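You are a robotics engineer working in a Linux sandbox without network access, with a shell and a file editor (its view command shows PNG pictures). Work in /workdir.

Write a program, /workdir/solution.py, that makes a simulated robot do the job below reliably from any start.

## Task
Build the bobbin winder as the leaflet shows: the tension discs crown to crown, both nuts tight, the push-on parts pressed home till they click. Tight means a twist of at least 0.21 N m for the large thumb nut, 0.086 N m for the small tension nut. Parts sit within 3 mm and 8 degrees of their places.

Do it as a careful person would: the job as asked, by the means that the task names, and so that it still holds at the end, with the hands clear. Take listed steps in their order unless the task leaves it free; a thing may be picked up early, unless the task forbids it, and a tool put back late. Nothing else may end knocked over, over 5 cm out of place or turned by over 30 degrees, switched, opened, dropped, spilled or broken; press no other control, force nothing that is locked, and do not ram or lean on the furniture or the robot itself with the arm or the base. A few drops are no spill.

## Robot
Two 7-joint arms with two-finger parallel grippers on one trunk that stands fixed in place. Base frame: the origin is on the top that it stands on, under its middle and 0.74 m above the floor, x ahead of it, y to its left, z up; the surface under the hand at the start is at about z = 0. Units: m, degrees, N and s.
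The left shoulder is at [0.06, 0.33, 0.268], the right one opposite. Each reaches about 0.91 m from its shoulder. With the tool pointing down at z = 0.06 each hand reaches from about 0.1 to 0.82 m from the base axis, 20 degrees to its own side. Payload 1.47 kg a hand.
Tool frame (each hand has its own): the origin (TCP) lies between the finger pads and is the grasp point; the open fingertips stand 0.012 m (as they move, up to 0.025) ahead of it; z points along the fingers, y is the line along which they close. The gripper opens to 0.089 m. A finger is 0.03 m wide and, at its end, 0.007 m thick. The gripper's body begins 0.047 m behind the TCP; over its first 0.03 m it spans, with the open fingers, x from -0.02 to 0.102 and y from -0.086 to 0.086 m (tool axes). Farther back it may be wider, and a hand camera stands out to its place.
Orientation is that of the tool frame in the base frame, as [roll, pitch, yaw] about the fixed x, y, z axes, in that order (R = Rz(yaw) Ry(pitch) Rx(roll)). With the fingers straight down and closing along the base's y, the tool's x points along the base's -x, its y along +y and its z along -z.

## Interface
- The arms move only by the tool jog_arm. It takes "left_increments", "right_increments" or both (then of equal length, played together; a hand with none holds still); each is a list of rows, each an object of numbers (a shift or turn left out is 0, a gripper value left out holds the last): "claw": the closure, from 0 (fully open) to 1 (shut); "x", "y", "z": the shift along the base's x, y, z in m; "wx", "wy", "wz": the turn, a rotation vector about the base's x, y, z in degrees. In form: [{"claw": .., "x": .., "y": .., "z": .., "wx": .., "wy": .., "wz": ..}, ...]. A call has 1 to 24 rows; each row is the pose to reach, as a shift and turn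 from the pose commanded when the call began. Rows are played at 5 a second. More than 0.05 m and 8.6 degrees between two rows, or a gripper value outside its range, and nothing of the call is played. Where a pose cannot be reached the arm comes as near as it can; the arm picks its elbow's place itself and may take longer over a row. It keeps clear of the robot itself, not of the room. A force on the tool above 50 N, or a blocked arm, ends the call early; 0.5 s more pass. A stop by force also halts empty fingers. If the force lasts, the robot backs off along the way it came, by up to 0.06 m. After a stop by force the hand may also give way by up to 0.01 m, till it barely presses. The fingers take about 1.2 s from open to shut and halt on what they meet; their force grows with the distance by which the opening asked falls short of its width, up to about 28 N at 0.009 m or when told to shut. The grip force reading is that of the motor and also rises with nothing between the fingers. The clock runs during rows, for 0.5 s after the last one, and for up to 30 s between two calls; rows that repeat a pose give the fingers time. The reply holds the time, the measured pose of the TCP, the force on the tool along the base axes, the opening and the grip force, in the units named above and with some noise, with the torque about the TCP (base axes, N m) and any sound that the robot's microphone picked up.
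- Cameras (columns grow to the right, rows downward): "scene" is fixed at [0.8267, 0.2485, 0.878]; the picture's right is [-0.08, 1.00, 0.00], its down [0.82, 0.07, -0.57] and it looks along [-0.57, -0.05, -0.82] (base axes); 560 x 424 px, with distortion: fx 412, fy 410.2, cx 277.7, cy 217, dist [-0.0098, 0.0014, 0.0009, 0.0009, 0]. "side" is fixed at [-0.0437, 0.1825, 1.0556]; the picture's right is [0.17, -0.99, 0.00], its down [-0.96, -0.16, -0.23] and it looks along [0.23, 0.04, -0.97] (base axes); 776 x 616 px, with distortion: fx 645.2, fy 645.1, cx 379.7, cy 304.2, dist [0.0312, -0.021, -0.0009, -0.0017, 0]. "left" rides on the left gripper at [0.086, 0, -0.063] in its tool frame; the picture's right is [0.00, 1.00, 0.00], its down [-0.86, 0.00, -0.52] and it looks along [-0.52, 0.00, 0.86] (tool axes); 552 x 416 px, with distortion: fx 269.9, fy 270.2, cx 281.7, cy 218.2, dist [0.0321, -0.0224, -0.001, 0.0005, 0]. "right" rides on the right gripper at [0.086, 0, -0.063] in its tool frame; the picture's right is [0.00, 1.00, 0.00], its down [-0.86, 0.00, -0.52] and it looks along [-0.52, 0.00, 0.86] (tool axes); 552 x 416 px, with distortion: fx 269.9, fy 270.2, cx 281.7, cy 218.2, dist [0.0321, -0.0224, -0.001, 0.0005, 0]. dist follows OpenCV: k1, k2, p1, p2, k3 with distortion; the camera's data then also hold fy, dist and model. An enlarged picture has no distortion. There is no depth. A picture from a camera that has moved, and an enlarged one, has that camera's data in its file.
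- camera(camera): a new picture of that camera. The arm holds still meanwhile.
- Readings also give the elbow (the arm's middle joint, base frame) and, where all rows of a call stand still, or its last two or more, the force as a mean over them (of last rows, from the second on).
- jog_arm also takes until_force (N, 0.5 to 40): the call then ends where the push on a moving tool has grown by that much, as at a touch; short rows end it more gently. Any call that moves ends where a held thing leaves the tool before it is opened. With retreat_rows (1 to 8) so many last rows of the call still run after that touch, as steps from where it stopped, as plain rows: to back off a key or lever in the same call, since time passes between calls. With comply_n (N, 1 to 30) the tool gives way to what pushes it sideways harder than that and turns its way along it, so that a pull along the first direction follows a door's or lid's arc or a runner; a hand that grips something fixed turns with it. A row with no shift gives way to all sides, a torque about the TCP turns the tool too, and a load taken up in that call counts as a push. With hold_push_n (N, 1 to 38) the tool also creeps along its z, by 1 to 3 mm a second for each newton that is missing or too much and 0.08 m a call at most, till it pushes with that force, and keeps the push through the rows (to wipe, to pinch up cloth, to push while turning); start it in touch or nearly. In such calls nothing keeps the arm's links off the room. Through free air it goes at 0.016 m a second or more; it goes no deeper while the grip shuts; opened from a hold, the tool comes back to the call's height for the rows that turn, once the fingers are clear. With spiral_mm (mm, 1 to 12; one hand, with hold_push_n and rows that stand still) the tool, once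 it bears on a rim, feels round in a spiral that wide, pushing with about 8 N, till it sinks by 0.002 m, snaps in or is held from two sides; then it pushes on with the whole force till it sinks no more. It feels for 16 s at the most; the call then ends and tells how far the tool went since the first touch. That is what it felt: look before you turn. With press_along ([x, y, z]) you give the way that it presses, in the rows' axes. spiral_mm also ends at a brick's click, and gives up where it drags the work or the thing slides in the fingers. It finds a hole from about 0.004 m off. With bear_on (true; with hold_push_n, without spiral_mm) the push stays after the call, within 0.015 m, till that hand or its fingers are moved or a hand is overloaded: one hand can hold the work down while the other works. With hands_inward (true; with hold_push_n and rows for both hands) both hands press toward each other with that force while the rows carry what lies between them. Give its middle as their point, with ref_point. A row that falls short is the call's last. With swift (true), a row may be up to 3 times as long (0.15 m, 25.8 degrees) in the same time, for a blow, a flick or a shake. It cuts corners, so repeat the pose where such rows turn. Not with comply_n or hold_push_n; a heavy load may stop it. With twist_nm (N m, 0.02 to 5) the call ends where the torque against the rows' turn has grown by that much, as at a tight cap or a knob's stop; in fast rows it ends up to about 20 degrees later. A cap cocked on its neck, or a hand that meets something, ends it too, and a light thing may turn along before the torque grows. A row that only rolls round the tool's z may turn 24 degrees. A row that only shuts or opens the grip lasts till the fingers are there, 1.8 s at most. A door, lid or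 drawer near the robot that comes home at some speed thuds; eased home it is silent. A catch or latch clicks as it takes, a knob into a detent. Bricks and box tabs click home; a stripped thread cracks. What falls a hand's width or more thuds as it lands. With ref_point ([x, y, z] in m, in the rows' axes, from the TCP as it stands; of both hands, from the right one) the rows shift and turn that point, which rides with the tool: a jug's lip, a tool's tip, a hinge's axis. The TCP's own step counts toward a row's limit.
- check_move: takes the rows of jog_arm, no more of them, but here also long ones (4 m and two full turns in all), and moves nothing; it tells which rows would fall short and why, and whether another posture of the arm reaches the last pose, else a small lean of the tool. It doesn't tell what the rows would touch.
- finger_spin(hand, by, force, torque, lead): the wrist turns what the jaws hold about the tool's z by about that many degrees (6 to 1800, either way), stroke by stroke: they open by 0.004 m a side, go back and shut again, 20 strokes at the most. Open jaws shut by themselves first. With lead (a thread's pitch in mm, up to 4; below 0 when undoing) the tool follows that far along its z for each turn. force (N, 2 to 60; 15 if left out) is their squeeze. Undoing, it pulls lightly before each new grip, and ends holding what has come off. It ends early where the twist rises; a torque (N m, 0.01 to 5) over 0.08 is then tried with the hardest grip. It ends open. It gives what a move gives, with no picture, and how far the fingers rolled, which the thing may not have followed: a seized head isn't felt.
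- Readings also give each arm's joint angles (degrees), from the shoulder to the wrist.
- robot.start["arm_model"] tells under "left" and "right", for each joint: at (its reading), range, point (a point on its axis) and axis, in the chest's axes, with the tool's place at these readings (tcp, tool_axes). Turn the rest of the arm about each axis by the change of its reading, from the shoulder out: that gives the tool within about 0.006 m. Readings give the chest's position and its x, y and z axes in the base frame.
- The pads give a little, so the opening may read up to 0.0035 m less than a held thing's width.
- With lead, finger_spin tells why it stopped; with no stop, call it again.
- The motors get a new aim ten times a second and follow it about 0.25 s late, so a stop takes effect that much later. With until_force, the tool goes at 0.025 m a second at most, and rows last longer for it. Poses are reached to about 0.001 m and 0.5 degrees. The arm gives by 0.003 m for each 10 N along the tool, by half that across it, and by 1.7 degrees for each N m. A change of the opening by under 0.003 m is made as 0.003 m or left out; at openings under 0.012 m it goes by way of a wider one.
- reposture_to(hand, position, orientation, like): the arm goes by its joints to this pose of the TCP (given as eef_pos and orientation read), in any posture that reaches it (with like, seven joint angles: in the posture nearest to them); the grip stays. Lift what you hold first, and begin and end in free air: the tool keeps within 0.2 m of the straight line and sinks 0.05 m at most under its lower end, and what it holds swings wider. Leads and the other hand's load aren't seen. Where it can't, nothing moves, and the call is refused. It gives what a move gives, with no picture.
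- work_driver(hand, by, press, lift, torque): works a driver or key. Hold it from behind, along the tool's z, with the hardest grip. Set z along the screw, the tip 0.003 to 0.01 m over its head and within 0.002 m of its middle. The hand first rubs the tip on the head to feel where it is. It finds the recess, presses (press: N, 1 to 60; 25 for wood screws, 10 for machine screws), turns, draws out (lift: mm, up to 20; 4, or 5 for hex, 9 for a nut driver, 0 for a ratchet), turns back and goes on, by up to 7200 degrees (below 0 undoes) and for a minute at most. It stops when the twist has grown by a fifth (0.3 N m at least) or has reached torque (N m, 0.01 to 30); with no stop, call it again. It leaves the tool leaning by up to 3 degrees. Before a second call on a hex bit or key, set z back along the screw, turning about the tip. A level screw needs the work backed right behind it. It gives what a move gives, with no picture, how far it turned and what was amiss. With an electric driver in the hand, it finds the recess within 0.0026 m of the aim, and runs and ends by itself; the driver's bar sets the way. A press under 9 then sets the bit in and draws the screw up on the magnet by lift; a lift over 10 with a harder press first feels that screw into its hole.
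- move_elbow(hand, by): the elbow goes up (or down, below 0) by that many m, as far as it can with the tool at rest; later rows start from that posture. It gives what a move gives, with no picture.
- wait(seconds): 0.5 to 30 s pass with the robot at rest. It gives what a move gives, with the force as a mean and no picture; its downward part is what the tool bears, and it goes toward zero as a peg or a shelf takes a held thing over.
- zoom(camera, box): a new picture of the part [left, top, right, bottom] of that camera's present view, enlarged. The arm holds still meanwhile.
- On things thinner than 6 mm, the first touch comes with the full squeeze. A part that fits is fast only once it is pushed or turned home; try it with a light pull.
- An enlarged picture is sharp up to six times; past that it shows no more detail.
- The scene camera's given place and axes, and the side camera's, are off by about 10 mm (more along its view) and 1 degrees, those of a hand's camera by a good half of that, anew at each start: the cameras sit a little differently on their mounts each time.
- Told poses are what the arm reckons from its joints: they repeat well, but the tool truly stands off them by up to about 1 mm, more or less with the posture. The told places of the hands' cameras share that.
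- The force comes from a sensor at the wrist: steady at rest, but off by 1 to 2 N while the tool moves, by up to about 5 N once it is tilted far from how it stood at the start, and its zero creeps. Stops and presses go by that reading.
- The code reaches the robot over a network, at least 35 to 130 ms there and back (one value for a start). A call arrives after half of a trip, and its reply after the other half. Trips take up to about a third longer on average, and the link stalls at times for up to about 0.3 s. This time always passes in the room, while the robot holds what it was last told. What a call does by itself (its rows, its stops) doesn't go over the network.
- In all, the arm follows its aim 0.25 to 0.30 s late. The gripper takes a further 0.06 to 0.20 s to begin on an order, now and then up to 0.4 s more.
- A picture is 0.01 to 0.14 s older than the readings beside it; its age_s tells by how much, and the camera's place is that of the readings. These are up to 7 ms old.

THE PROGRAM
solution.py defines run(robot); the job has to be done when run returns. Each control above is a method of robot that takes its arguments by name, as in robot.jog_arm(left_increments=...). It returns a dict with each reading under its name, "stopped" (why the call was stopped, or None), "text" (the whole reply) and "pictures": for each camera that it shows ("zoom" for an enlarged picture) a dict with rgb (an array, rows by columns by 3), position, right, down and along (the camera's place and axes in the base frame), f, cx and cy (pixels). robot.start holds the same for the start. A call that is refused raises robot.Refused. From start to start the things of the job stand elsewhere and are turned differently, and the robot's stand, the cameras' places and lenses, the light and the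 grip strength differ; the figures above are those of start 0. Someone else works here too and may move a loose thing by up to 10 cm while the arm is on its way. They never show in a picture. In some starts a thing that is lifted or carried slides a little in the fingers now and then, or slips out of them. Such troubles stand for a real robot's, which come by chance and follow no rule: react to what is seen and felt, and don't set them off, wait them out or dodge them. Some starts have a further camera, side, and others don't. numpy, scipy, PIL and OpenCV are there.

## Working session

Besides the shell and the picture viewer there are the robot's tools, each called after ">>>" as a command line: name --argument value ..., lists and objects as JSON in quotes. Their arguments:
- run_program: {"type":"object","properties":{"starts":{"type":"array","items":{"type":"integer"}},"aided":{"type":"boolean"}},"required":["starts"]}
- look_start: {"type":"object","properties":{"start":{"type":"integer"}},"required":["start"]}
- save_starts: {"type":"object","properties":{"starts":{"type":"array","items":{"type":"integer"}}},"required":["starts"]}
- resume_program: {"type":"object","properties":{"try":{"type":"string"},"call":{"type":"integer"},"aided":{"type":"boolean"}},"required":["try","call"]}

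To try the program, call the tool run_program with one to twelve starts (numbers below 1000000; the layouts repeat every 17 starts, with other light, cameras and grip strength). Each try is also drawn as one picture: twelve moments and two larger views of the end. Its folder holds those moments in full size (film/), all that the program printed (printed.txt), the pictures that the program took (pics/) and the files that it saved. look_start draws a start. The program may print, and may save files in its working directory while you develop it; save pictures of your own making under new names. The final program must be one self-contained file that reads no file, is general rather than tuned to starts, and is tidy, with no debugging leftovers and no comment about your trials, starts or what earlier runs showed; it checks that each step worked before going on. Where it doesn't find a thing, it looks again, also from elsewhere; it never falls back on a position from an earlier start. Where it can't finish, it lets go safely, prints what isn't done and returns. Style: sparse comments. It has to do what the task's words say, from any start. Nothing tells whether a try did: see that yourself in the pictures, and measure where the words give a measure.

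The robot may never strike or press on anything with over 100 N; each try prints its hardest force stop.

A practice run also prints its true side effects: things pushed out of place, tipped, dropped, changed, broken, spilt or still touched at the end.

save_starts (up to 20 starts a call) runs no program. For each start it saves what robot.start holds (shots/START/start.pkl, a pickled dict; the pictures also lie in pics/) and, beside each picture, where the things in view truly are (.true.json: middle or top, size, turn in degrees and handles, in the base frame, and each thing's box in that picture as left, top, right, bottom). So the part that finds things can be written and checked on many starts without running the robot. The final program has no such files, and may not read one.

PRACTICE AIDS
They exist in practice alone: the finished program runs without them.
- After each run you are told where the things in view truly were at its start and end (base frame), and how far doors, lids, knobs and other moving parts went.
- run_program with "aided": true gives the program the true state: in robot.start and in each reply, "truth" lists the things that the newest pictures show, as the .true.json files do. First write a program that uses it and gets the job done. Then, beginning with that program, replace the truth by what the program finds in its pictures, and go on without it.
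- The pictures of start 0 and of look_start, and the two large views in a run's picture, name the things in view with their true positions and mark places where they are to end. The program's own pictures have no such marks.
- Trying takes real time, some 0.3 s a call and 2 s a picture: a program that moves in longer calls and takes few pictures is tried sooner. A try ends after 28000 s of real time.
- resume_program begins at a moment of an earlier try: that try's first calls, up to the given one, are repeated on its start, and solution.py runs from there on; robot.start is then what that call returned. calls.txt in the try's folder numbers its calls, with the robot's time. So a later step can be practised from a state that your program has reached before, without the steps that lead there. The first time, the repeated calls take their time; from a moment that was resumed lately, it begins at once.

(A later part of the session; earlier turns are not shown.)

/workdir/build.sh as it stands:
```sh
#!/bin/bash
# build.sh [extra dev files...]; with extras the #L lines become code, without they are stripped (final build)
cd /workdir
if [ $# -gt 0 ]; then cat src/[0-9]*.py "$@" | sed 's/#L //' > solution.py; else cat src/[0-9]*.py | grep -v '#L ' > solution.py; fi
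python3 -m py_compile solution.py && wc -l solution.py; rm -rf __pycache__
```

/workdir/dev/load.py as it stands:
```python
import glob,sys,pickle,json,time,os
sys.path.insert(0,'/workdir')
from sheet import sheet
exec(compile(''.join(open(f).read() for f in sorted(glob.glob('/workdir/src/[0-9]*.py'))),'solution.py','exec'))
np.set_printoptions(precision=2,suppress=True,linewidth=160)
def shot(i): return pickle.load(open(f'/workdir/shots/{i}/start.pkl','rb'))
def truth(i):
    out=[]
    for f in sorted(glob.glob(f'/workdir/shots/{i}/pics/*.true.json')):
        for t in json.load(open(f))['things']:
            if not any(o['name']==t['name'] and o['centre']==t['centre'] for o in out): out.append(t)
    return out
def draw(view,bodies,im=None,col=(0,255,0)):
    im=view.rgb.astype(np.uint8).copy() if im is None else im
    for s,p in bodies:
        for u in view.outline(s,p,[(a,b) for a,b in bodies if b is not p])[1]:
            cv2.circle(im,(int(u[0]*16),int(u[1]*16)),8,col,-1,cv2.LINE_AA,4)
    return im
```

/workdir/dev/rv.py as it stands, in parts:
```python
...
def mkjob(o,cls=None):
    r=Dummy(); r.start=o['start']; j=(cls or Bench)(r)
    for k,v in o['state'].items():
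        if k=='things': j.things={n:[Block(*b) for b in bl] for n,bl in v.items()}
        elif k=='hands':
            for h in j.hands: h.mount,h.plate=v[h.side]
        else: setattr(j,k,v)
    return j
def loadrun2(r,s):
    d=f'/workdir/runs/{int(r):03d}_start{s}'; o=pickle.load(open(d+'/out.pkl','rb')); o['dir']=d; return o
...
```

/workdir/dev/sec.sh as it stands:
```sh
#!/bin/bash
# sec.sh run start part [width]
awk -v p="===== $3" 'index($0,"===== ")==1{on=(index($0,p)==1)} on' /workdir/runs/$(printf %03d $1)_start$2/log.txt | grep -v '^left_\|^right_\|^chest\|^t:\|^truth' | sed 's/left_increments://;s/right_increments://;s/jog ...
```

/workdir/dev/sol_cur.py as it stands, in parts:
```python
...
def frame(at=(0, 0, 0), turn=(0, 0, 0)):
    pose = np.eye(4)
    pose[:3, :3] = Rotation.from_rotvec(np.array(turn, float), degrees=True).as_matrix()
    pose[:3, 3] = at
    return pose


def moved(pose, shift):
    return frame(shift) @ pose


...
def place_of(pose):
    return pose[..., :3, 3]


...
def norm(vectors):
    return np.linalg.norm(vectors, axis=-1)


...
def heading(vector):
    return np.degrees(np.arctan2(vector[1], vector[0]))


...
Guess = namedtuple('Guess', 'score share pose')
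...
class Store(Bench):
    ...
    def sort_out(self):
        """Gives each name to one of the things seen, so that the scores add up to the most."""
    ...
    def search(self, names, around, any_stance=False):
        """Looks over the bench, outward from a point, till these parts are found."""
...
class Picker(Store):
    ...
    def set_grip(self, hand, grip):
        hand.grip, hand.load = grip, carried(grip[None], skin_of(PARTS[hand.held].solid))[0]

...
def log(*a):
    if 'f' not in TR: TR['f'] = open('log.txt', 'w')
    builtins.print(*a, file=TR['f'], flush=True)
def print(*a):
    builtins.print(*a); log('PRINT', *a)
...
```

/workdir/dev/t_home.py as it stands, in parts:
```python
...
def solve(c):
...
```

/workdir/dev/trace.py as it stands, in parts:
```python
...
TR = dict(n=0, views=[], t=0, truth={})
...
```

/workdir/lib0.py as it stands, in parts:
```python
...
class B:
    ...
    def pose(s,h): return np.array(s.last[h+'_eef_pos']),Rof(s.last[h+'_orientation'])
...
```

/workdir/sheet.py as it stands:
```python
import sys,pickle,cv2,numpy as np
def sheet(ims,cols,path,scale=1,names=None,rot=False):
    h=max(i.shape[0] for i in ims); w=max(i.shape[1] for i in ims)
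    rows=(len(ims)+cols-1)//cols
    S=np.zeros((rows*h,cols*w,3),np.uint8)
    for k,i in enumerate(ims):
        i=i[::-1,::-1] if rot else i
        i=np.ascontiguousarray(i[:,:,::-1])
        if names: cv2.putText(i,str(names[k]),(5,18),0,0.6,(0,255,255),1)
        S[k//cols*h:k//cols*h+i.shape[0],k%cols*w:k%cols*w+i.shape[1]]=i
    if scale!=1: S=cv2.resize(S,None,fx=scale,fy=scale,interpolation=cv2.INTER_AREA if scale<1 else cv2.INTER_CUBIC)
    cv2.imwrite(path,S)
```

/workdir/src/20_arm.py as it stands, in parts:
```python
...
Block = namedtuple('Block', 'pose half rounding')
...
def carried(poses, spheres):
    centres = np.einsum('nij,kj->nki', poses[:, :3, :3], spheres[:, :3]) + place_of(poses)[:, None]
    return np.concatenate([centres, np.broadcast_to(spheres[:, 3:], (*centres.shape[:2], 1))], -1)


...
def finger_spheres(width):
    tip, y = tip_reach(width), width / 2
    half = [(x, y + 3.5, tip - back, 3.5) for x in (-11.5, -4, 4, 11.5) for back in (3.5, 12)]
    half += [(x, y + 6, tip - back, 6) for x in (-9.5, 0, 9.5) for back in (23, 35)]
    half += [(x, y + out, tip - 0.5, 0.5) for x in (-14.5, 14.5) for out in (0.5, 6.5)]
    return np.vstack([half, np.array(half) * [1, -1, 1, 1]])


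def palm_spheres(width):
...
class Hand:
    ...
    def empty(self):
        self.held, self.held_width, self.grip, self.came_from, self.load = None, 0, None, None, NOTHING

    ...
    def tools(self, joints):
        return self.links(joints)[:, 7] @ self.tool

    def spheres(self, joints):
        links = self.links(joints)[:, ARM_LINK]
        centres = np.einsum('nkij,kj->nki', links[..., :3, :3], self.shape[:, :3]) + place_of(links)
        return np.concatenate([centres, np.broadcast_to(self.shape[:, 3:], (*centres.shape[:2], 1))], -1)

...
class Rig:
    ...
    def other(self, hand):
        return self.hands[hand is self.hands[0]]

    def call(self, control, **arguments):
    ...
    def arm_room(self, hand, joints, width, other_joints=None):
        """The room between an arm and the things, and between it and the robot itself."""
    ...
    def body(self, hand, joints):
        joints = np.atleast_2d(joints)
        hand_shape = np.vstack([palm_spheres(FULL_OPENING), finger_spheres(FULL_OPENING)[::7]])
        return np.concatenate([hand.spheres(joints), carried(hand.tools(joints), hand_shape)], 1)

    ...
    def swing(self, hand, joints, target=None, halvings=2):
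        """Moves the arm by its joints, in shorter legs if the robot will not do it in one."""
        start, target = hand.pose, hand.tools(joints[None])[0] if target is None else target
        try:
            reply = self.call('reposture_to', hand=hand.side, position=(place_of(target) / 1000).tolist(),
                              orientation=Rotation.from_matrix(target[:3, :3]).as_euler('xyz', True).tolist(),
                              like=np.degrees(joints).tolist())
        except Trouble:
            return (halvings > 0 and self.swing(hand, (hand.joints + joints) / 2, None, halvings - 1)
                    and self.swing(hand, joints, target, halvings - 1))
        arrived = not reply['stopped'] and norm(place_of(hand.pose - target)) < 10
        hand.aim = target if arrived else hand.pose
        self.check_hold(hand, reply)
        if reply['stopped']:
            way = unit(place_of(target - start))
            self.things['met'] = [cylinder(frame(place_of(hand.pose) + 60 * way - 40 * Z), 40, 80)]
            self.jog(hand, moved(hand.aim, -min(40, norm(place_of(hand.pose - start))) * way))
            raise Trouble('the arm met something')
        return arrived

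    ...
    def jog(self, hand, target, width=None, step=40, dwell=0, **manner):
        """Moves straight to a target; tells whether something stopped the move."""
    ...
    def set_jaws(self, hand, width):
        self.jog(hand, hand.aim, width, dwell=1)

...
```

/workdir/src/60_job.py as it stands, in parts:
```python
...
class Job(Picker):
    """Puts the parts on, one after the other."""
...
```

```bash
cd /workdir && dev/sec.sh 29 38 wheel 200 | grep -v "^ ease\|^ view\|wait sec" | awk '/REFUSED/{n++; if (n%4) next} {print}' | sed "s/reposture_to was refused: it found no way there; nothing moved//; s/'hand': //; s/'position': //; s/'orientation': //; s/reposture_to/rep/" | head -120
```

```text
===== wheel 328.8 49.064982745
PRINT On its bush the wheel cannot pass the arm's foot, so the bush comes off and goes in after it.
 [331.5] rep hand:left like:[67, -73, -28, 139, -29, 109, 48] -> [259.7 330.3 330.1] w28.0 F [-0.5 -0.1 0.1] dq 5.0 | 
 [334.7] rep hand:right like:[84, 23, 0, 106, 0, 51, 114] -> [115.4 219.1 117.6] w37.9 F [0. 0. 0.3] dq 1.0 | 
 [337.0] jog 2r:claw=0.70 -> [114.8 219.7 117.6] w27.2 F [ 0.2 -0.3 0.3] | 
 [338.0] jog 2r:z=-42.52 -> [114.3 219.4 75.4] w27.2 F [0.3 0.1 0.1] | 
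 [339.8] jog 6r:z=-20.48 until_force:4 -> [114.8 219.7 54.6] w27.2 F [0.1 0.1 0.3] | 
 [341.0] jog 3r:z=-3.00 until_force:3 -> [114.7 219.9 51.5] w27.2 F [0.4 0.2 0.5] | 
 [342.8] jog 3r:claw=1.00 -> [114.6 219.9 51.4] w15.5 F [0.3 0.1 0.3] | 
GRIP bush rest [-0.67 -0.01 -0. -0.05 -0.12 -0.01] 0.52
 [344.9] jog 2r:z=6.00 -> [114.5 219.6 57.5] w15.5 F [ 0.2 0.2 -0.2] | 
 [345.9] jog 2r:z=60.00 -> [114.7 218.8 117.5] w15.5 F [ 0.3 -0.3 -0.1] | 
 [349.0] rep hand:left like:[101, -32, -40, 113, -20, 93, 20] -> [315.3 75.6 379.8] w28.0 F [-0.2 0. -0.3] dq 5.0 | 
 [352.5] rep hand:right like:[86, -11, 8, 132, -9, 61, 129] -> [ 68.2 71.9 210.1] w15.5 F [-0.2 0.2 -0.4] dq 3.0 | 
 [354.1] rep hand:right like:[97, -39, 7, 132, -8, 57, 118] -> [-13.7 53.5 413.1] w15.5 F [ 0.3 -0.4 0.2] dq 1.0 | 
 [355.2] rep hand:right like:[105, -53, 5, 132, -8, 56, 113] -> [-41.3 1.3 508.7] w15.5 F [ 0.4 -0.9 0.7] dq 4.0 | 
 [356.4] rep hand:right like:[111, -68, 4, 133, -7, 54, 107] -> [-48.1 -72.8 591.4] w15.5 F [-0.1 -0.6 0.5] dq 4.0 | 
 [357.9] rep hand:right like:[133, -99, -1, 169, 11, 45, 115] -> [-128.1 -159.6 430.8] w15.5 F [-0.1 -0.4 0.5] dq 0.0 | 
 [360.5] rep hand:right like:[133, -15, 0, 155, 0, 39, 119] -> [-164.8 -90.8 101.4] w15.5 F [ 0. -0.1 -0.4] dq 5.0 | 
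 [361.6] jog 2r:z=-54.00 -> [-164.4 -90.7 47.6] w15.5 F [ 0.1 -0.2 -0.1] | 
 [364.6] jog 11r:z=-15.50 until_force:3 -> [-165.1 -90.6 33.1] w15.5 F [0.3 0.1 0.5] stopped in row 11 (right hand): the force on the tool changed by as much as was asked; the | 
 [366.0] jog 2r:claw=0.69 -> [-165.1 -90.7 33.1] w27.6 F [0.2 0.1 0.2] | 
 [367.0] jog 2r:z=68.67 -> [-164.7 -90.6 102.5] w27.6 F [-0.1 0.4 0.3] | 
 [373.0] rep hand:left like:[69, -52, -33, 115, -27, 110, 38] -> [329.1 329.7 420.2] w28.0 F [-0.3 -0.1 -0.3] dq 2.0 | 
 [380.6] rep hand:right like:[121, -32, 8, 125, 2, 109, 96] -> [ -82.6 -170.1 346.6] w27.6 F [ 0. 0.1 -0.1] dq 1.0 | 
 [382.4] rep hand:right like:[71, -32, 36, 98, -28, 142, 97] -> [ 50.7 -198. 532.5] w27.6 F [ 0.3 -0.5 -0.4] dq 2.0 | 
 [385.1] rep hand:right like:[69, 14, 0, 121, 0, 45, 94] -> [236.6 132.7 103.9] w27.6 F [ 0.2 -0.1 0.1] dq 2.0 | 
 [386.6] jog 2r:claw=0.52 -> [236.6 132.5 104.1] w42.8 F [ 0.3 -0.2 0.1] | 
 seen [237. 132. 6.] [('wheel', 758, np.float64(0.9), 0, [236.1, 132.5, 5.5])]
 crank False [-92.71 0.23 -0.01] (0.7791863866196739, 58.13185608623121)
PICK wheel right cost 4.6 lean 0 off [-0.51 0.05 -0. ] [ 0. -0.01 -173.38] grip [-0. 0. 36.35]
 [393.9] rep hand:right like:[69, 14, 0, 121, 0, 45, 11] -> [235.6 132.5 104. ] w42.8 F [0.1 0. 0.2] dq 3.0 | 
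 [395.0] jog 2r:claw=0.52 -> [235.6 132.5 104.1] w42.8 F [0.1 0.1 0.2] | 
 seen [236. 133. 6.] [('wheel', 724, np.float64(0.87), 0, [236.1, 132.0, 5.5])]
 crank False [163.02 0.11 0.02] (0.9117041860961004, 58.13185608623121)
PICK wheel right cost 3.9 lean 0 off [-0.05 -0.5 0. ] [ 0. -0. 0.22] grip [ 0. 0. 36.35]
 [397.4] jog 2r:x=-0.05 y=-0.50 z=-49.29 wx=0.00 wy=-0.00 wz=0.22 -> [236.4 132. 55.6] w42.8 F [ 0.4 -0.2 0.2] | 
 [398.8] jog 4r:z=-15.70 until_force:4 -> [236.1 132.2 39.1] w42.8 F [-0.3 0. 0.3] | 
 [400.0] jog 3r:z=-3.00 until_force:3 -> [236. 132.4 36.2] w42.8 F [ 0.2 -0.1 0. ] | 
 [401.6] jog 3r:claw=1.00 -> [236. 132.3 36.2] w31.6 F [-0.1 -0.3 0.2] | 
GRIP wheel rest [ 0.24 -0.05 -0.37 0.08 0.07 0.16] 0.83
 [403.8] jog 2r:z=6.00 -> [236.4 131.9 41. ] w31.6 F [ 0.1 -0.7 -3.1] | 
 [404.8] jog 2r:z=62.00 -> [235.9 131. 104.3] w31.6 F [ 0.4 0. -2.7] | 
 [407.1] rep hand:left like:[84, -52, -33, 115, -27, 110, 38] -> [320.4 260.3 419.7] w28.0 F [-0.4 -0.1 -0.1] dq 5.0 | 
 [409.2] rep hand:right like:[75, 17, 2, 113, -1, 50, 69] -> [180.9 179.2 121.6] w31.6 F [ 0.1 -0.2 -2.5] dq 1.0 | 
 REFUSED rep {'right', '[0.116, 0.217, 0.141]', '[179.916, 0.076, -41.945]', 'like': '[84.175, 20.319, 0.0, 105.388, 0.143, 54.305, 126.039]'} reposture_to 
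 [410.6] rep hand:right like:[80, 19, 1, 109, 0, 52, 98] -> [149.8 199.1 130.6] w31.6 F [ 0.1 -0.1 -3. ] dq 1.0 | 
 [412.0] rep hand:right like:[100, 22, -20, 107, 10, 54, 105] -> [135. 202.9 121.9] w31.6 F [ 0.5 0. -2.5] dq 2.0 | 
 [413.0] rep hand:right like:[108, 24, -29, 106, 14, 55, 109] -> [126.9 208.1 126.8] w31.6 F [ 0.2 -0.2 -2.6] dq 3.0 | 
 REFUSED rep {'right', '[0.116, 0.217, 0.141]', '[179.916, 0.076, -41.945]', 'like': '[119.288, 25.614, -40.106, 104.781, 19.61, 56.689, 112.943]'} repostur
 [414.1] rep hand:right like:[107, 21, -27, 104, 11, 59, 111] -> [125.7 207.7 151.9] w31.6 F [ 0.3 0.1 -2.6] dq 0.0 | 
 [415.6] rep hand:right like:[78, 23, 7, 104, -4, 58, 125] -> [119.6 200.9 120.2] w31.6 F [ 0.5 -0.1 -3. ] dq 0.0 | 
 [416.8] rep hand:right like:[63, 24, 24, 104, -11, 58, 132] -> [115.4 205.6 126.8] w31.6 F [-0.1 -0.5 -3.1] dq 1.0 | 
 [418.7] rep hand:left like:[101, -32, -40, 113, -20, 93, 20] -> [314.7 75.2 380. ] w28.0 F [-0.1 -0.2 -0.1] dq 6.0 | 
 [450.3] rep hand:right like:[78, -14, 1, 121, -9, 66, 147] -> [174.5 91.4 307. ] w31.6 F [ 0.5 0. -2.5] dq 3.0 | 
 [452.6] rep hand:right like:[159, -78, -45, 137, 4, 112, 148] -> [ 13.6 -220.2 363.1] w31.6 F [-0.1 0.3 -3. ] dq 8.0 | 
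 [454.7] rep hand:right like:[133, -19, 0, 154, 0, 45, 145] -> [-164.9 -90.4 128.9] w31.6 F [ 0. -0.1 -2.4] dq 4.0 | 
 [455.6] rep hand:right like:[133, -15, 0, 155, 0, 40, 145] -> [-164.9 -90.8 103.7] w31.6 F [-0.1 -0.3 -2.3] dq 5.0 | 
 [456.7] jog 2r:z=-54.00 -> [-164.2 -90.9 49.5] w31.6 F [ 0.4 0. -2.5] | 
 [459.6] jog 11r:z=-15.50 until_force:3 -> [-165. -90.7 36.1] w31.6 F [ 0.3 -0.1 -2.5] stopped in row 11 (right hand): the force on the tool changed by as much as was asked; the | 
 [461.0] jog 2r:claw=0.51 -> [-165. -90.7 36. ] w43.3 F [ 0.4 -0.2 0. ] | 
 [462.0] jog 2r:z=67.73 -> [-165.5 -90.6 103.9] w43.3 F [0.4 0. 0.3] | 
PRINT MISHAP 462.0 the wheel cannot be put on as it was held
 [463.2] jog 2r:claw=0.42 -> [-165.6 -90.7 103.8] w51.2 F [0.1 0.1 0.3] | 
 [465.2] rep hand:right like:[79, -57, 38, 146, 31, 85, 144] -> [-123.4 -132.1 253.1] w51.2 F [-0.5 0. 0.6] dq 2.0 | 
 [466.9] jog 2r:claw=0.00 -> [-123.3 -131.9 253. ] w88.8 F [ 0.1 -0.1 -0.1] | 
 seen [-170. -88. 8.] [('wheel', 754, np.float64(0.89), 0, [-164.3, -91.1, 5.5])]
 seen [-254. -16. 8.] []
 seen [-169. 174. 8.] [('small nut', 21, np.float64(0.51), 90, [-160.6, 183.8, 10.4])]
 seen [-337. -35. 8.] []
 seen [-301. -30. 8.] []
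 seen [-47. -31. 8.] []
 seen [-315. 32. 8.] []
 seen [-386. -74. 8.] []
 seen [-334. -71. 8.] []
 seen [-402. -157. 8.] []
 [475.3] rep hand:right like:[105, -37, 26, 148, 14, 81, 15] -> [-115.7 -165. 211.2] w88.8 F [ 0.4 0.2 -0.1] dq 1.0 | 
 [476.9] rep hand:right like:[133, -15, 0, 156, 0, 40, 3] -> [-164.5 -90.8 104. ] w88.8 F [ 0.1 0.3 -0.3] dq 3.0 | 
 [478.7] jog 2r:claw=0.52 -> [-164.3 -90.9 104.3] w43.3 F [ 0.1 -0.1 0.2] | 
 seen [-164. -91. 6.] [('wheel', 751, np.float64(0.89), 0, [-164.1, -91.1, 5.5])]
 crank False [24.39 -0.07 -0.03] (0.6596410470023861, 58.13185608623121)
PICK wheel right cost 5.0 lean 0 off [ 0.15 -0.01 -0. ] [ -0. 0.01 -145.76] grip [-0. 0. 36.35]
 [485.4] rep hand:right like:[95, -20, 40, 155, 19, 42, 127] -> [-164.2 -91.3 104.3] w43.3 F [ 0.2 -0.4 0.2] dq 2.0 | 
 [486.5] jog 2r:claw=0.52 -> [-164.5 -91.1 104.8] w43.3 F [-0.1 0.2 0.2] | 
 seen [-164. -91. 6.] [('wheel', 760, np.float64(0.9), 0, [-164.8, -90.7, 5.5])]
 crank False [153.74 0.04 -0.01] (0.8809759339525502, 58.13185608623121)
PICK wheel right cost 4.8 lean 0 off [-0.64 0.37 0.01] [-0.01 -0. 0.08] grip [ 0. 0. 36.35]
 [489.4] jog 2r:x=-0.64 y=0.37 z=-49.29 wx=-0.01 wy=-0.00 wz=0.08 -> [-164.2 -91.4 54.9] w43.3 F [ 0.1 -0.2 0.2] | 
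 [490.8] jog 4r:z=-15.70 until_force:4 -> [-164.8 -90.8 39.6] w43.3 F [ 0.2 -0.2 0. ] | 
 [492.0] jog 3r:z=-3.00 until_force:3 -> [-164.7 -91. 36.6] w43.3 F [ 0. 0.5 -0.1] | 
 [493.8] jog 3r:claw=1.00 -> [-164.7 -91. 36.6] w32.1 F [-0.2 0.9 0.1] | 
GRIP wheel rest [ 0.04 0.01 -0.34 -0.03 0.21 -0.4 ] 0.82
 [496.0] jog 2r:z=6.00 -> [-164.7 -91.1 41.6] w32.1 F [ 0.1 0.3 -2.8] | 
 [497.1] jog 2r:z=61.99 -> [-164.8 -91. 104.7] w32.1 F [ 0.1 -0.1 -2.6] | 
 [502.4] rep hand:right like:[92, -25, 42, 153, 22, 48, 123] -> [-164.2 -91.1 129.7] w32.1 F [-0.1 0.1 -2.6] dq 0.0 | 
 REFUSED rep {'right', '[-0.114, -0.214, 0.664]', '[-127.517, 31.131, 22.907]', 'like': '[102.394, -67.179, 4.7, 110.556, 28.35, 81.205, 109.614]'} repostur
 [503.6] rep hand:right like:[97, -46, 23, 132, 25, 65, 116] -> [-199.4 -57.4 408. ] w32.1 F [ 0. -0.1 -2.5] dq 2.0 | 
 [506.2] rep hand:right like:[102, -67, 5, 111, 28, 81, 110] -> [-115.2 -214. 663.7] w32.8 F [-0.1 -0.2 -2. ] dq 90.0 | 
 [509.1] rep hand:right like:[93, -35, -9, 127, 4, 79, 145] -> [ 78.2 2.3 367.2] w32.8 F [-0.1 0. -2.7] dq 5.0 | 
 [510.7] rep hand:right like:[86, -7, -3, 116, 3, 67, 132] -> [101.7 125. 284.3] w32.8 F [ 0.4 0.1 -2.6] dq 1.0 | 
 [511.8] rep hand:right like:[86, 6, -2, 111, 2, 60, 127] -> [110. 176.7 219.3] w32.8 F [ 0.2 0.6 -2.9] dq 1.0 | 
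 [514.3] rep hand:left like:[84, -52, -33, 115, -27, 110, 38] -> [321.5 259. 419.9] w28.0 F [-0.1 0.1 -0.4] dq 5.0 | 
 REFUSED rep {'right', '[0.116, 0.217, 0.141]', '[-179.973, 0.315, -38.039]', 'like': '[48.914, 25.386, 40.106, 105.063, -19.088, 56.284, 135.039]'} repostu
 [515.7] rep hand:right like:[68, 16, 19, 108, -9, 58, 131] -> [115.9 192.7 165.3] w32.8 F [-0.1 0.1 -2.6] dq 0.0 | 
 [516.7] rep hand:right like:[58, 20, 30, 107, -14, 57, 133] -> [115.9 204.1 148.6] w32.8 F [ 0.1 -0.4 -2.9] dq 1.0 | 
 [517.9] rep hand:right like:[59, 19, 29, 105, -12, 59, 132] -> [115.9 204.2 166.3] w32.8 F [ 0.4 -0.2 -2.8] dq 0.0 | 
 [519.4] rep hand:right like:[89, 21, -6, 104, 3, 60, 121] -> [115.7 199.1 134.1] w32.8 F [ 0.2 0.2 -2.5] dq 2.0 | 
 REFUSED rep {'right', '[0.116, 0.217, 0.166]', '[-179.973, 0.315, -38.039]', 'like': '[119.957, 23.442, -41.124, 103.298, 17.96, 59.682, 110.062]'} repostu
 [520.6] rep hand:right like:[104, 22, -23, 104, 10, 60, 116] -> [117.9 204.5 140.6] w32.8 F [ 0. 0. -3.] dq 2.0 | 
 [523.4] rep hand:left like:[101, -32, -40, 113, -20, 93, 20] -> [315. 76.4 379.8] w28.0 F [-0.4 0.1 -0.3] dq 5.0 | 
 [555.1] rep hand:right like:[120, -20, -15, 112, -20, 63, 146] -> [ 11.4 142.4 427.9] w32.8 F [ 0.1 -0.1 -2.7] dq 6.0 | 
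 [556.6] rep hand:right like:[125, -42, -16, 116, -26, 46, 151] -> [ 16.7 90.8 623.5] w32.8 F [ 0.3 -1. -2.2] dq 6.0 | 
 [558.7] rep hand:right like:[136, -66, -22, 120, -34, 28, 158] -> [ 90.8 -20.2 769.8] w32.8 F [-0.1 -1. -2.1] dq 80.0 | 
 REFUSED rep {'right', '[0.404, -0.192, 0.754]', '[8.727, 24.055, 116.801]', 'like': '[157.388, -111.989, -32.896, 126.91, -49.318, -7.247, 170.989]'} repos
 [560.9] rep hand:right like:[124, -83, -21, 123, -1, 13, 137] -> [ 229. -198.2 841.5] w32.8 F [-0.1 -2.2 -1.9] dq 104.0 | 
 [562.4] rep hand:right like:[157, -112, -33, 127, -49, -7, 171] -> [ 404.5 -192.2 753.8] w32.8 F [-0.2 -2.5 -2.2] dq 182.0 | 
 [564.6] rep hand:right like:[99, -48, -19, 133, 60, 49, 115] -> [ 46.1 56.6 572. ] w32.8 F [ 0.1 -0.6 -1.9] dq 4.0 | 
 [566.7] rep hand:right like:[136, -60, 5, 138, -13, 9, 145] -> [-123. -46.9 700.1] w0.0 F [ 0.1 -0.9 0.1] dq 25.0 stopped (right hand): the held thing left the tool; the commanded pose is no
PRINT MISHAP 566.7 the wheel slipped out of the fingers
 [568.3] jog 2r:claw=0.52 -> [-121.2 -44.1 697.5] w42.8 F [ 0. -1.1 0.6] | 
```

```bash
cd /workdir && cat dev/rv.py dev/resume0.py; grep -n "finger_spin" runs/029_start21/calls.txt | head -3; python3 - <<'E'
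import pickle
d=pickle.load(open('/workdir/runs/029_start21/out.pkl','rb'))
print(d['start']['arm_model']['left']['range'])
print(d['state']['plate'])
d=pickle.load(open('/workdir/runs/029_start38/out.pkl','rb'))
print(d['state']['plate'])
E
```

```text
from load import *
import glob
class Dummy:
    class Refused(Exception): pass
def loadrun(r):
    d=sorted(glob.glob(f'/workdir/runs/{int(r):03d}_*'))[0]
    o=pickle.load(open(d+'/out.pkl','rb')); o['dir']=d
    return o
def mkview(o,i,final=True):
    e=o['views'][i]
    return View(e['pic'],o['state']['hands'][e['side']][0] if final else e['mount'],e['tool'],e['width'])
def mkjob(o,cls=None):
    r=Dummy(); r.start=o['start']; j=(cls or Bench)(r)
    for k,v in o['state'].items():
        if k=='things': j.things={n:[Block(*b) for b in bl] for n,bl in v.items()}
        elif k=='hands':
            for h in j.hands: h.mount,h.plate=v[h.side]
        else: setattr(j,k,v)
    return j
def loadrun2(r,s):
    d=f'/workdir/runs/{int(r):03d}_start{s}'; o=pickle.load(open(d+'/out.pkl','rb')); o['dir']=d; return o
SURVEY={s:(9 if s in (0,2,4,8) else 7 if s==3 else 10) for s in range(17)}
NAMES={'axle bush':'bush','drive wheel':'wheel','flat washer':'washer','bobbin spindle':'spindle','steel bobbin':'bobbin','tension disc':'disc','tension spring':'spring','felt pad':'felt','mint thread spool':'spool','large thumb nut':'large nut','crank knob':'knob','rubber tyre':'tyre','small tension nut':'small nut','guide post':'guide post','spool pin':'spool pin','spool stopper':'stopper'}
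def tname(t):
    n=NAMES.get(t['name'],t['name'])
    return n if n!='disc' else 'lower disc' if t['tilt']<90 else 'upper disc'
def truths(o,upto=None):
    T={}
    for e in o['views'][:upto]:
        for t in e['truth']: T[tname(t)]=t
    return T
import re
def job_at(r,s,i):
    """The job as it stood at view i of a run."""
    o=loadrun2(r,s); j=mkjob(o,Job); e=o['views'][i]
    j.built=dict(e['built']); j.sightings=[{n:Guess(50,1,p)} for n,p in e['loose'].items()]
    for line in open(o['dir']+'/log.txt'):
        if line.startswith(f'  view {i} '): break
        m=re.search(r'reposture_to hand:(\w+) like:(\[.*?\])',line)
        if m: j.hands[m[1]=='right'].joints=np.radians(eval(m[2]))
    for k,h in enumerate(j.hands):
        if 'joints' in e: h.joints=e['joints'][k]
        h.pose=h.aim=h.tools(h.joints[None])[0]
    h=j.busy=j.hands[e['side']=='right']; h.width=e['width']
    if e['held']: h.held,h.held_width=e['held'],e['width']; j.set_grip(h,e['grip'])
    j.sort_out()
    return o,j,h


def restore0(robot, run, start, index):
    o = pickle.load(open(f'/workdir/runs/{run:03d}_start{start}/out.pkl', 'rb'))
    now = dict(robot.start); robot.start.update({**o['start'], **{k: v for k, v in now.items() if k != 'pictures'}})
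    job = Job(robot); e = o['views'][index]
    for k, v in o['state'].items():
        if k == 'things': job.things = {n: [Block(*b) for b in bl] for n, bl in v.items()}
        elif k == 'hands':
            for h in job.hands: h.mount, h.plate = v[h.side]
        else: setattr(job, k, v)
    job.built = dict(e['built']); job.sightings = [{n: Guess(60, 0.8, p)} for n, p in e['loose'].items()]
    hand = job.busy = job.hands[e['side'] == 'right']
    if e['held']: job.take(hand, e['held'], e['grip'])
    job.sort_out()
    return job, hand
def tr(name):
    for t in TR['last'].get('truth', []):
        if name in t['name']: log('   TRUTH', t['name'], t['centre'], t['tilt'], t['yaw'], t['foot_top_z'])
605:605 776.5 s finger_spin
635:635 814.4 s finger_spin
665:665 853.6 s finger_spin
[[-175.0, 175.0], [-116.0, 118.0], [-175.0, 175.0], [-3.0, 181.0], [-175.0, 175.0], [-95.0, 178.0], [-175.0, 175.0]]
[[ 3.12190589e-03  9.99995127e-01  0.00000000e+00  1.14970680e+02]
 [-9.99995127e-01  3.12190589e-03  0.00000000e+00  1.50118215e+02]
 [ 0.00000000e+00  0.00000000e+00  1.00000000e+00  1.20309896e+01]
 [ 0.00000000e+00  0.00000000e+00  0.00000000e+00  1.00000000e+00]]
[[ 5.60737821e-04  9.99999843e-01  0.00000000e+00  1.14766100e+02]
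 [-9.99999843e-01  5.60737821e-04  0.00000000e+00  1.49568998e+02]
 [ 0.00000000e+00  0.00000000e+00  1.00000000e+00  1.16312835e+01]
 [ 0.00000000e+00  0.00000000e+00  0.00000000e+00  1.00000000e+00]]
```

```bash
cd /workdir && cat dev/load.py; head -c 1200 runs/029_start21/calls.txt; ls runs/029_start21; cat > dev/t_gap.py <<'E'
from rv import *
import sys
rows=[]
for r,s in [(29,21),(29,38)]:
    o=loadrun2(r,s); j=mkjob(o,Job)
    for line in open(o['dir']+'/log.txt'):
        m=re.search(r'\] reposture_to hand:(\w+) like:(\[.*?\]).* w([\d.]+) .*dq ([\d.]+)',line)
        k=re.search(r"REFUSED reposture_to \{'hand': '(\w+)'.*'like': '(\[.*?\])'",line)
        w=re.search(r'(left|right)_increments.* w([\d.]+) ',line)
        if w: j.hands[w[1]=='right'].width=float(w[2])
        mm=m or k
        if not mm: continue
        h=j.hands[mm[1]=='right']; q=np.radians(eval(mm[2])); ot=j.other(h)
        A=j.body(h,q)[0]; B=j.body(ot,ot.joints)[0]
        A=np.concatenate([h.spheres(q[None])[0],carried(h.tools(q[None]),np.vstack([palm_spheres(h.width),finger_spheres(h.width)[::7]]))[0]])
        G=norm(A[:,None,:3]-B[None,:,:3])-A[:,None,3]-B[None,:,3]
        a,b=np.unravel_index(G.argmin(),G.shape)
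        rows.append((G.min(),bool(m),s,mm[1],a,b,place_of(h.tools(q[None])[0]).round(),h.width, float(m[4]) if m else -1))
        if m: h.joints=q
rows.sort(key=lambda r:r[0])
import collections
for lo in range(-15,70,5):
    sel=[r for r in rows if lo<=r[0]<lo+5]
    print(lo,'ok',collections.Counter((int(r[4]),int(r[5])) for r in sel if r[1]).most_common(8),'\n    REF',collections.Counter((int(r[4]),int(r[5])) for r in sel if not r[1]).most_common(8))
print(len([r for r in rows if r[0]>70 and not r[1]]))
E
cd dev && python3 t_gap.py
```

```text
import glob,sys,pickle,json,time,os
sys.path.insert(0,'/workdir')
from sheet import sheet
exec(compile(''.join(open(f).read() for f in sorted(glob.glob('/workdir/src/[0-9]*.py'))),'solution.py','exec'))
np.set_printoptions(precision=2,suppress=True,linewidth=160)
def shot(i): return pickle.load(open(f'/workdir/shots/{i}/start.pkl','rb'))
def truth(i):
    out=[]
    for f in sorted(glob.glob(f'/workdir/shots/{i}/pics/*.true.json')):
        for t in json.load(open(f))['things']:
            if not any(o['name']==t['name'] and o['centre']==t['centre'] for o in out): out.append(t)
    return out
def draw(view,bodies,im=None,col=(0,255,0)):
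    im=view.rgb.astype(np.uint8).copy() if im is None else im
    for s,p in bodies:
        for u in view.outline(s,p,[(a,b) for a,b in bodies if b is not p])[1]:
            cv2.circle(im,(int(u[0]*16),int(u[1]*16)),8,col,-1,cv2.LINE_AA,4)
    return im
1 1.0 s jog_arm
2 2.2 s jog_arm
3 2.3 s camera
4 2.3 s camera
5 2.4 s camera
6 2.5 s camera
7 8.0 s reposture_to
8 9.0 s wait
9 9.1 s zoom
10 12.8 s reposture_to
11 13.9 s wait
12 13.9 s zoom
13 15.5 s reposture_to
14 16.6 s wait
15 16.6 s zoom
16 19.5 s reposture_to
17 20.6 s wait
18 20.6 s zoom
19 23.7 s reposture_to
20 24.8 s wait
21 24.8 s zoom
22 26.3 s reposture_to
23 27.3 s reposture_to
24 30.4 s reposture_to
25 32.3 s reposture_to
26 33.4 s wait
27 33.4 s zoom
28 35.7 s reposture_to
29 36.8 s wait
30 36.8 s zoom
31 41.3 s reposture_to
32 42.4 s wait
33 42.4 s zoom
34 44.9 s jog_arm
35 47.8 s reposture_to
36 49.5 s reposture_to
37 50.6 s wait
38 50.6 s zoom
39 52.6 s reposture_to
40 53.8 s reposture_to
41 57.8 s reposture_to
42 58.9 s reposture_to
43 60.0 s wait
44 60.0 s zoom
45 61.6 s reposture_to
46 64.1 s reposture_to
47 65.2 s wait
48 65.2 s zoom
49 66.9 s reposture_to
50 70.9 s reposture_to
51 72.2 s reposture_to
52 74.0 s reposture_to
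53 75.0 s reposture_to
54 76.9 s reposture_to
55 78.1 s reposture_to
56 83.0 s reposture_to
57 85.5 s reposture_to
58 86.9 s reposture_to
59 88.0 s reposture_to
60 89.7 s reposture_to
61 90.6 s reposture_to
62 92.4 s reposture_to
63 93.2calls.txt
film
film.png
log.txt
out.pkl
pics
printed.txt
solution.py
-15 ok [] 
    REF []
-10 ok [((54, 23), 1)] 
    REF []
-5 ok [] 
    REF [((18, 58), 6)]
0 ok [((30, 18), 1)] 
    REF [((44, 3), 2), ((49, 2), 2), ((34, 3), 1), ((47, 2), 1)]
5 ok [] 
    REF [((34, 3), 6), ((48, 3), 3), ((47, 2), 3), ((27, 2), 2), ((49, 2), 1), ((18, 58), 1)]
10 ok [((49, 2), 2), ((34, 5), 1), ((19, 58), 1), ((48, 4), 1), ((27, 2), 1)] 
    REF [((48, 4), 18), ((44, 4), 6), ((27, 2), 4), ((19, 58), 3), ((27, 4), 3), ((27, 3), 2), ((49, 4), 1)]
15 ok [((48, 4), 5), ((3, 48), 3), ((48, 3), 3), ((44, 4), 2), ((4, 48), 2), ((27, 2), 1), ((27, 1), 1), ((18, 36), 1)] 
    REF [((48, 4), 6), ((4, 48), 6), ((47, 3), 6), ((36, 2), 3), ((19, 58), 3), ((27, 1), 2), ((47, 2), 2)]
20 ok [((34, 4), 15), ((48, 3), 7), ((48, 4), 4), ((18, 37), 3), ((44, 4), 2), ((34, 3), 2), ((49, 4), 1), ((3, 48), 1)] 
    REF [((35, 1), 3), ((19, 58), 3)]
25 ok [((18, 37), 2), ((49, 4), 1), ((4, 49), 1), ((46, 49), 1), ((47, 3), 1), ((44, 4), 1), ((20, 49), 1), ((27, 4), 1)] 
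    REF []
30 ok [((48, 4), 2), ((48, 3), 1), ((4, 48), 1), ((49, 3), 1), ((47, 3), 1), ((47, 2), 1)] 
    REF []
35 ok [((49, 5), 2), ((19, 49), 2), ((48, 3), 1), ((23, 58), 1), ((14, 37), 1), ((4, 48), 1), ((18, 37), 1), ((26, 5), 1)] 
    REF []
40 ok [((26, 4), 2), ((49, 27), 1), ((48, 5), 1), ((37, 5), 1), ((20, 27), 1)] 
    REF []
45 ok [((14, 37), 1), ((49, 20), 1), ((58, 4), 1), ((40, 4), 1), ((15, 37), 1), ((18, 37), 1), ((44, 4), 1)] 
    REF []
50 ok [((27, 5), 1)] 
    REF []
55 ok [((19, 37), 2), ((52, 4), 1), ((49, 20), 1), ((47, 2), 1), ((23, 48), 1), ((49, 5), 1), ((47, 4), 1), ((4, 47), 1)] 
    REF []
60 ok [((27, 2), 1), ((4, 49), 1), ((47, 5), 1), ((18, 37), 1)] 
    REF []
65 ok [((20, 34), 3), ((52, 4), 1), ((49, 20), 1)] 
    REF []
11
```

```bash
cd /workdir
cat > dev/resume0.py <<'E'


def restore0(robot, run, start, index):
    o = pickle.load(open(f'/workdir/runs/{run:03d}_start{start}/out.pkl', 'rb'))
    now = dict(robot.start); robot.start.update({**o['start'], **{k: v for k, v in now.items() if k != 'pictures'}})
    job = Job(robot); e = o['views'][index]
    for k, v in o['state'].items():
        if k == 'things': job.things = {n: [Block(*b) for b in bl] for n, bl in v.items()}
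        elif k == 'hands':
            for h in job.hands: h.mount, h.plate = v[h.side]
        else: setattr(job, k, v)
    job.built = dict(e['built']); job.sightings = [{n: Guess(60, 0.8, p)} for n, p in e['loose'].items()]
    job.fast = {n for n in job.fast if n in job.built}
    hand = job.busy = job.hands[e['side'] == 'right']
    hand.hover = hand.pose[2, 3]
    if e['held']:
        hand.held, hand.held_width, hand.came_from = e['held'], hand.width, np.eye(4); job.set_grip(hand, e['grip'])
    job.sort_out(); TR['job'] = job
    return job, hand
E
grep -n "view 12[2-5] " runs/029_start21/log.txt
cat > dev/x_roll.py <<'E'


def run(robot):
    job, hand = restore0(robot, 29, 21, 124)
    hand.empty()
    left = job.other(hand)
    log('yaw now', heading(hand.pose[:, 0]), np.degrees(hand.joints), np.degrees(left.joints))
    def scan(dz=0):
        for sign in (1, -1):
            rows = [dict(z=dz / 1000, wz=sign * a) for a in range(0, 116, 5)]
            r = robot.check_move(right_increments=rows)
            log('scan', sign, dz, r['text'][:1500])
    def gaps():
        out = []
        for a in range(-120, 121, 10):
            q, ok = hand.solve((moved(frame(turn=a * Z) @ moved(hand.pose, -place_of(hand.pose)), place_of(hand.pose)))[None], hand.joints[None])
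            out.append((a, int(job.arm_room(hand, q, hand.width, left.joints)[1][0])))
        log('gaps', out)
    scan(); gaps()
    job.set_jaws(hand, 36)
    scan(); gaps()
    for turn in (-20, -20, -20):
        job.jog(hand, moved(frame(turn=turn * Z) @ moved(hand.aim, -place_of(hand.aim)), place_of(hand.aim)))
        job.call('finger_spin', hand=hand.side, by=200, force=15, torque=0.27, lead=1.25)
        hand.aim = hand.pose
        log('yaw now', heading(hand.pose[:, 0]))
    scan()
E
./build.sh dev/trace.py dev/resume0.py dev/x_roll.py
```

```text
947:  view 122 right at [255.  71.   8.] 50.0
955:  view 123 right at [115. 220.  93.] 50.0
958:  view 124 right at [115. 220.  50.] 34
999:  view 125 right at [115. 220.  53.] 52.800000000000004
2212 solution.py
```

>>> resume_program --try "029_start21" --call 604

```text
start 21: the program ran to its end; ended at 772 s after 13 calls; force stops 0; side effects: bw nut is still touched; picture: runs/030_start21/film.png
truly, at the start (base frame, m): axle bush middle [0.188, 0.417, 0.012], turned -44.0 degrees; drive wheel middle [0.237, 0.133, 0.013], turned 10.0 degrees; flat washer middle [0.08, -0.04, 0.021], turned -90.0 degrees; bobbin spindle middle [0.006, 0.115, 0.018], turned -132.0 degrees; steel bobbin middle [0.239, 0.412, 0.006], turned -69.0 degrees; tension disc middle [0.08, -0.095, 0.022], turned -90.0 degrees; tension disc middle [0.08, -0.15, 0.022], turned -90.0 degrees; tension spring middle [0.161, -0.103, 0.019], turned -89.0 degrees; felt pad middle [0.135, -0.04, 0.022], turned -90.0 degrees; mint thread spool middle [0.29, -0.027, 0.028], turned -35.0 degrees; large thumb nut middle [-0.029, 0.277, 0.008], turned 19.0 degrees; crank knob middle [0.074, 0.455, 0.01], turned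 -31.0 degrees; rubber tyre middle [0.135, -0.15, 0.024], turned -90.0 degrees; small tension nut middle [0.261, 0.302, 0.006], turned -55.0 degrees; guide post middle [-0.048, -0.14, 0.007], turned 50.0 degrees; spool pin middle [0.19, -0.04, 0.047], turned -90.0 degrees
truly, at the end (base frame, m): axle bush middle [0.115, 0.22, 0.03], turned -91.0 degrees; drive wheel middle [0.115, 0.22, 0.031], turned -95.0 degrees; flat washer middle [0.115, 0.221, 0.043], turned -85.0 degrees; bobbin spindle middle [0.115, 0.15, 0.034], turned 155.0 degrees; steel bobbin middle [0.115, 0.15, 0.044], turned -162.0 degrees; tension disc middle [0.08, -0.095, 0.022], turned -90.0 degrees; tension disc middle [0.08, -0.15, 0.022], turned -90.0 degrees; tension spring middle [0.161, -0.103, 0.019], turned -89.0 degrees; felt pad middle [0.135, -0.04, 0.022], turned -90.0 degrees; mint thread spool middle [0.29, -0.027, 0.028], turned -35.0 degrees; large thumb nut middle [0.115, 0.22, 0.059], turned 59.0 degrees; crank knob middle [0.074, 0.455, 0.01], turned -31.0 degrees; rubber tyre middle [0.115, 0.15, 0.023], turned -24.0 degrees; small tension nut middle [0.261, 0.302, 0.006], turned -55.0 degrees; guide post middle [-0.048, -0.14, 0.007], turned 50.0 degrees; spool pin middle [0.19, -0.04, 0.047], turned -90.0 degrees
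```

```bash
cd /workdir && cut -c1-900 runs/030_start21/log.txt
```

```text
yaw now -118.10000000000001 [  49.6   32.    39.2  107.3  -26.2   49.6 -140.1] [  82.4  -51.2  -32.1  114.8  -26.   109.7 -143.3]
scan 1 0 right hand would fall short: row 7, 8, 9, 10, 11, 12, 13, 14, 15, 16, 17, 18, 19, 20, 21, 22, 23, 24 (row 7: the arm would meet the other arm; short by 0.0 m and 6.0 degrees; another posture of the arm reaches the last pose)
scan -1 0 right hand would fall short: row 5, 6, 7, 8, 9, 10, 11, 12, 13, 14, 15, 16, 17, 18, 19, 20, 21, 22, 23, 24 (row 5: the arm would meet the robot's body; short by 0.0 m and 3.0 degrees; no clear posture reaches the last pose from here; it does with the tool turned by [24.0, 18.0, 0.0] degrees about the base axes)
gaps [(-120, -34), (-110, -27), (-100, -14), (-90, 0), (-80, 15), (-70, 19), (-60, 14), (-50, 11), (-40, 8), (-30, 9), (-20, 12), (-10, 17), (0, 21), (10, 25), (20, 20), (30, 15), (40, 12), (50, 10), (60, 10), (70, 12), (80, 16), (90, 20), (100, 24), (110, 19), (120, 15)]
  [762.3] jog_arm right_increments:2r:claw=0.60 -> [114.4 219.5  81.6] w36.0 F [0.1 0.1 0.1]   | stops so far: 1
scan 1 0 right hand would fall short: row 7, 8, 9, 10, 11, 12, 13, 14, 15, 16, 17, 18, 19, 20, 21, 22, 23, 24 (row 7: the arm would meet the other arm; short by 0.0 m and 6.0 degrees; no clear posture reaches the last pose from here; it does with the tool turned by [15.0, -1.0, 0.0] degrees about the base axes)
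scan -1 0 right hand would fall short: row 4, 5, 6, 7, 8, 9, 10, 11, 12, 13, 14, 15, 16, 17, 18, 19, 20, 21, 22, 23, 24 (row 4: the arm would meet the robot's body; short by 0.0 m and 5.0 degrees; no clear posture reaches the last pose from here; it does with the tool turned by [24.0, 18.0, 0.0] degrees about the base axes)
gaps [(-120, -34), (-110, -26), (-100, -14), (-90, 0), (-80, 15), (-70, 16), (-60, 12), (-50, 7), (-40, 4), (-30, 4), (-20, 8), (-10, 13), (0, 21), (10, 25), (20, 20), (30, 15), (40, 12), (50, 10), (60, 10), (70, 12), (80, 16), (90, 21), (100, 23), (110, 17), (120, 12)]
  [763.7] jog_arm right_increments:3r:wz=-20.00 -> [114.7 219.6  81.6] w36.0 F [0.1 0.2 0.4]   | right hand out of reach, approached as far as the arm can: row 2 (row 2: the arm would meet the robot's body; short by 0.0 m and 3.0 degrees) / stops so far: 1
  [766.1] finger_spin hand:right by:200 force:15 torque:0.27 lead:1.25 -> [114.4 219.8  81.7] w27.7 F [-1.1  1.   0.3]  the wrist has no room to roll | stops so far: 1 / fingers rolled: 0.0 / strokes: 0
yaw now -127.9
  [767.1] jog_arm right_increments:3r:wz=-20.00 -> [114.4 219.8  81.6] w27.7 F [-0.9  1.1  0.4]   | right hand out of reach, approached as far as the arm can: row 2 (row 2: the arm would meet the robot's body; short by 0.0 m and 7.0 degrees) / stops so far: 1
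  [769.2] finger_spin hand:right by:200 force:15 torque:0.27 lead:1.25 -> [114.4 219.8  81.6] w27.7 F [-0.4  0.7  0.2]  the wrist has no room to roll | stops so far: 1 / fingers rolled: 0.0 / strokes: 0
yaw now -133.8
  [770.0] jog_arm right_increments:3r:wz=-20.00 -> [114.4 219.8  81.6] w27.7 F [-0.3  0.5  0.4]   | right hand out of reach, approached as far as the arm can: row 1 (row 1: the arm would meet the robot's body; short by 0.0 m and 7.0 degrees) / stops so far: 1
  [772.1] finger_spin hand:right by:200 force:15 torque:0.27 lead:1.25 -> [114.4 219.8  81.6] w27.7 F [-0.3  0.5  0.3]  the wrist has no room to roll | stops so far: 1 / fingers rolled: 0.0 / strokes: 0
yaw now -133.8
scan 1 0 right hand would fall short: row 10, 11, 12, 13, 14, 15, 16, 17, 18, 19, 20, 21, 22, 23, 24 (row 10: the arm would meet the other arm; short by 0.0 m and 5.0 degrees; another posture of the arm reaches the last pose)
scan -1 0 right hand would fall short: row 2, 3, 4, 5, 6, 7, 8, 9, 10, 11, 12, 13, 14, 15, 16, 17, 18, 19, 20, 21, 22, 23, 24 (row 2: the arm would meet the robot's body; short by 0.0 m and 5.0 degrees; no clear posture reaches the last pose from here; it does with the tool turned by [28.0, 11.0, 0.0] degrees about the base axes)
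```

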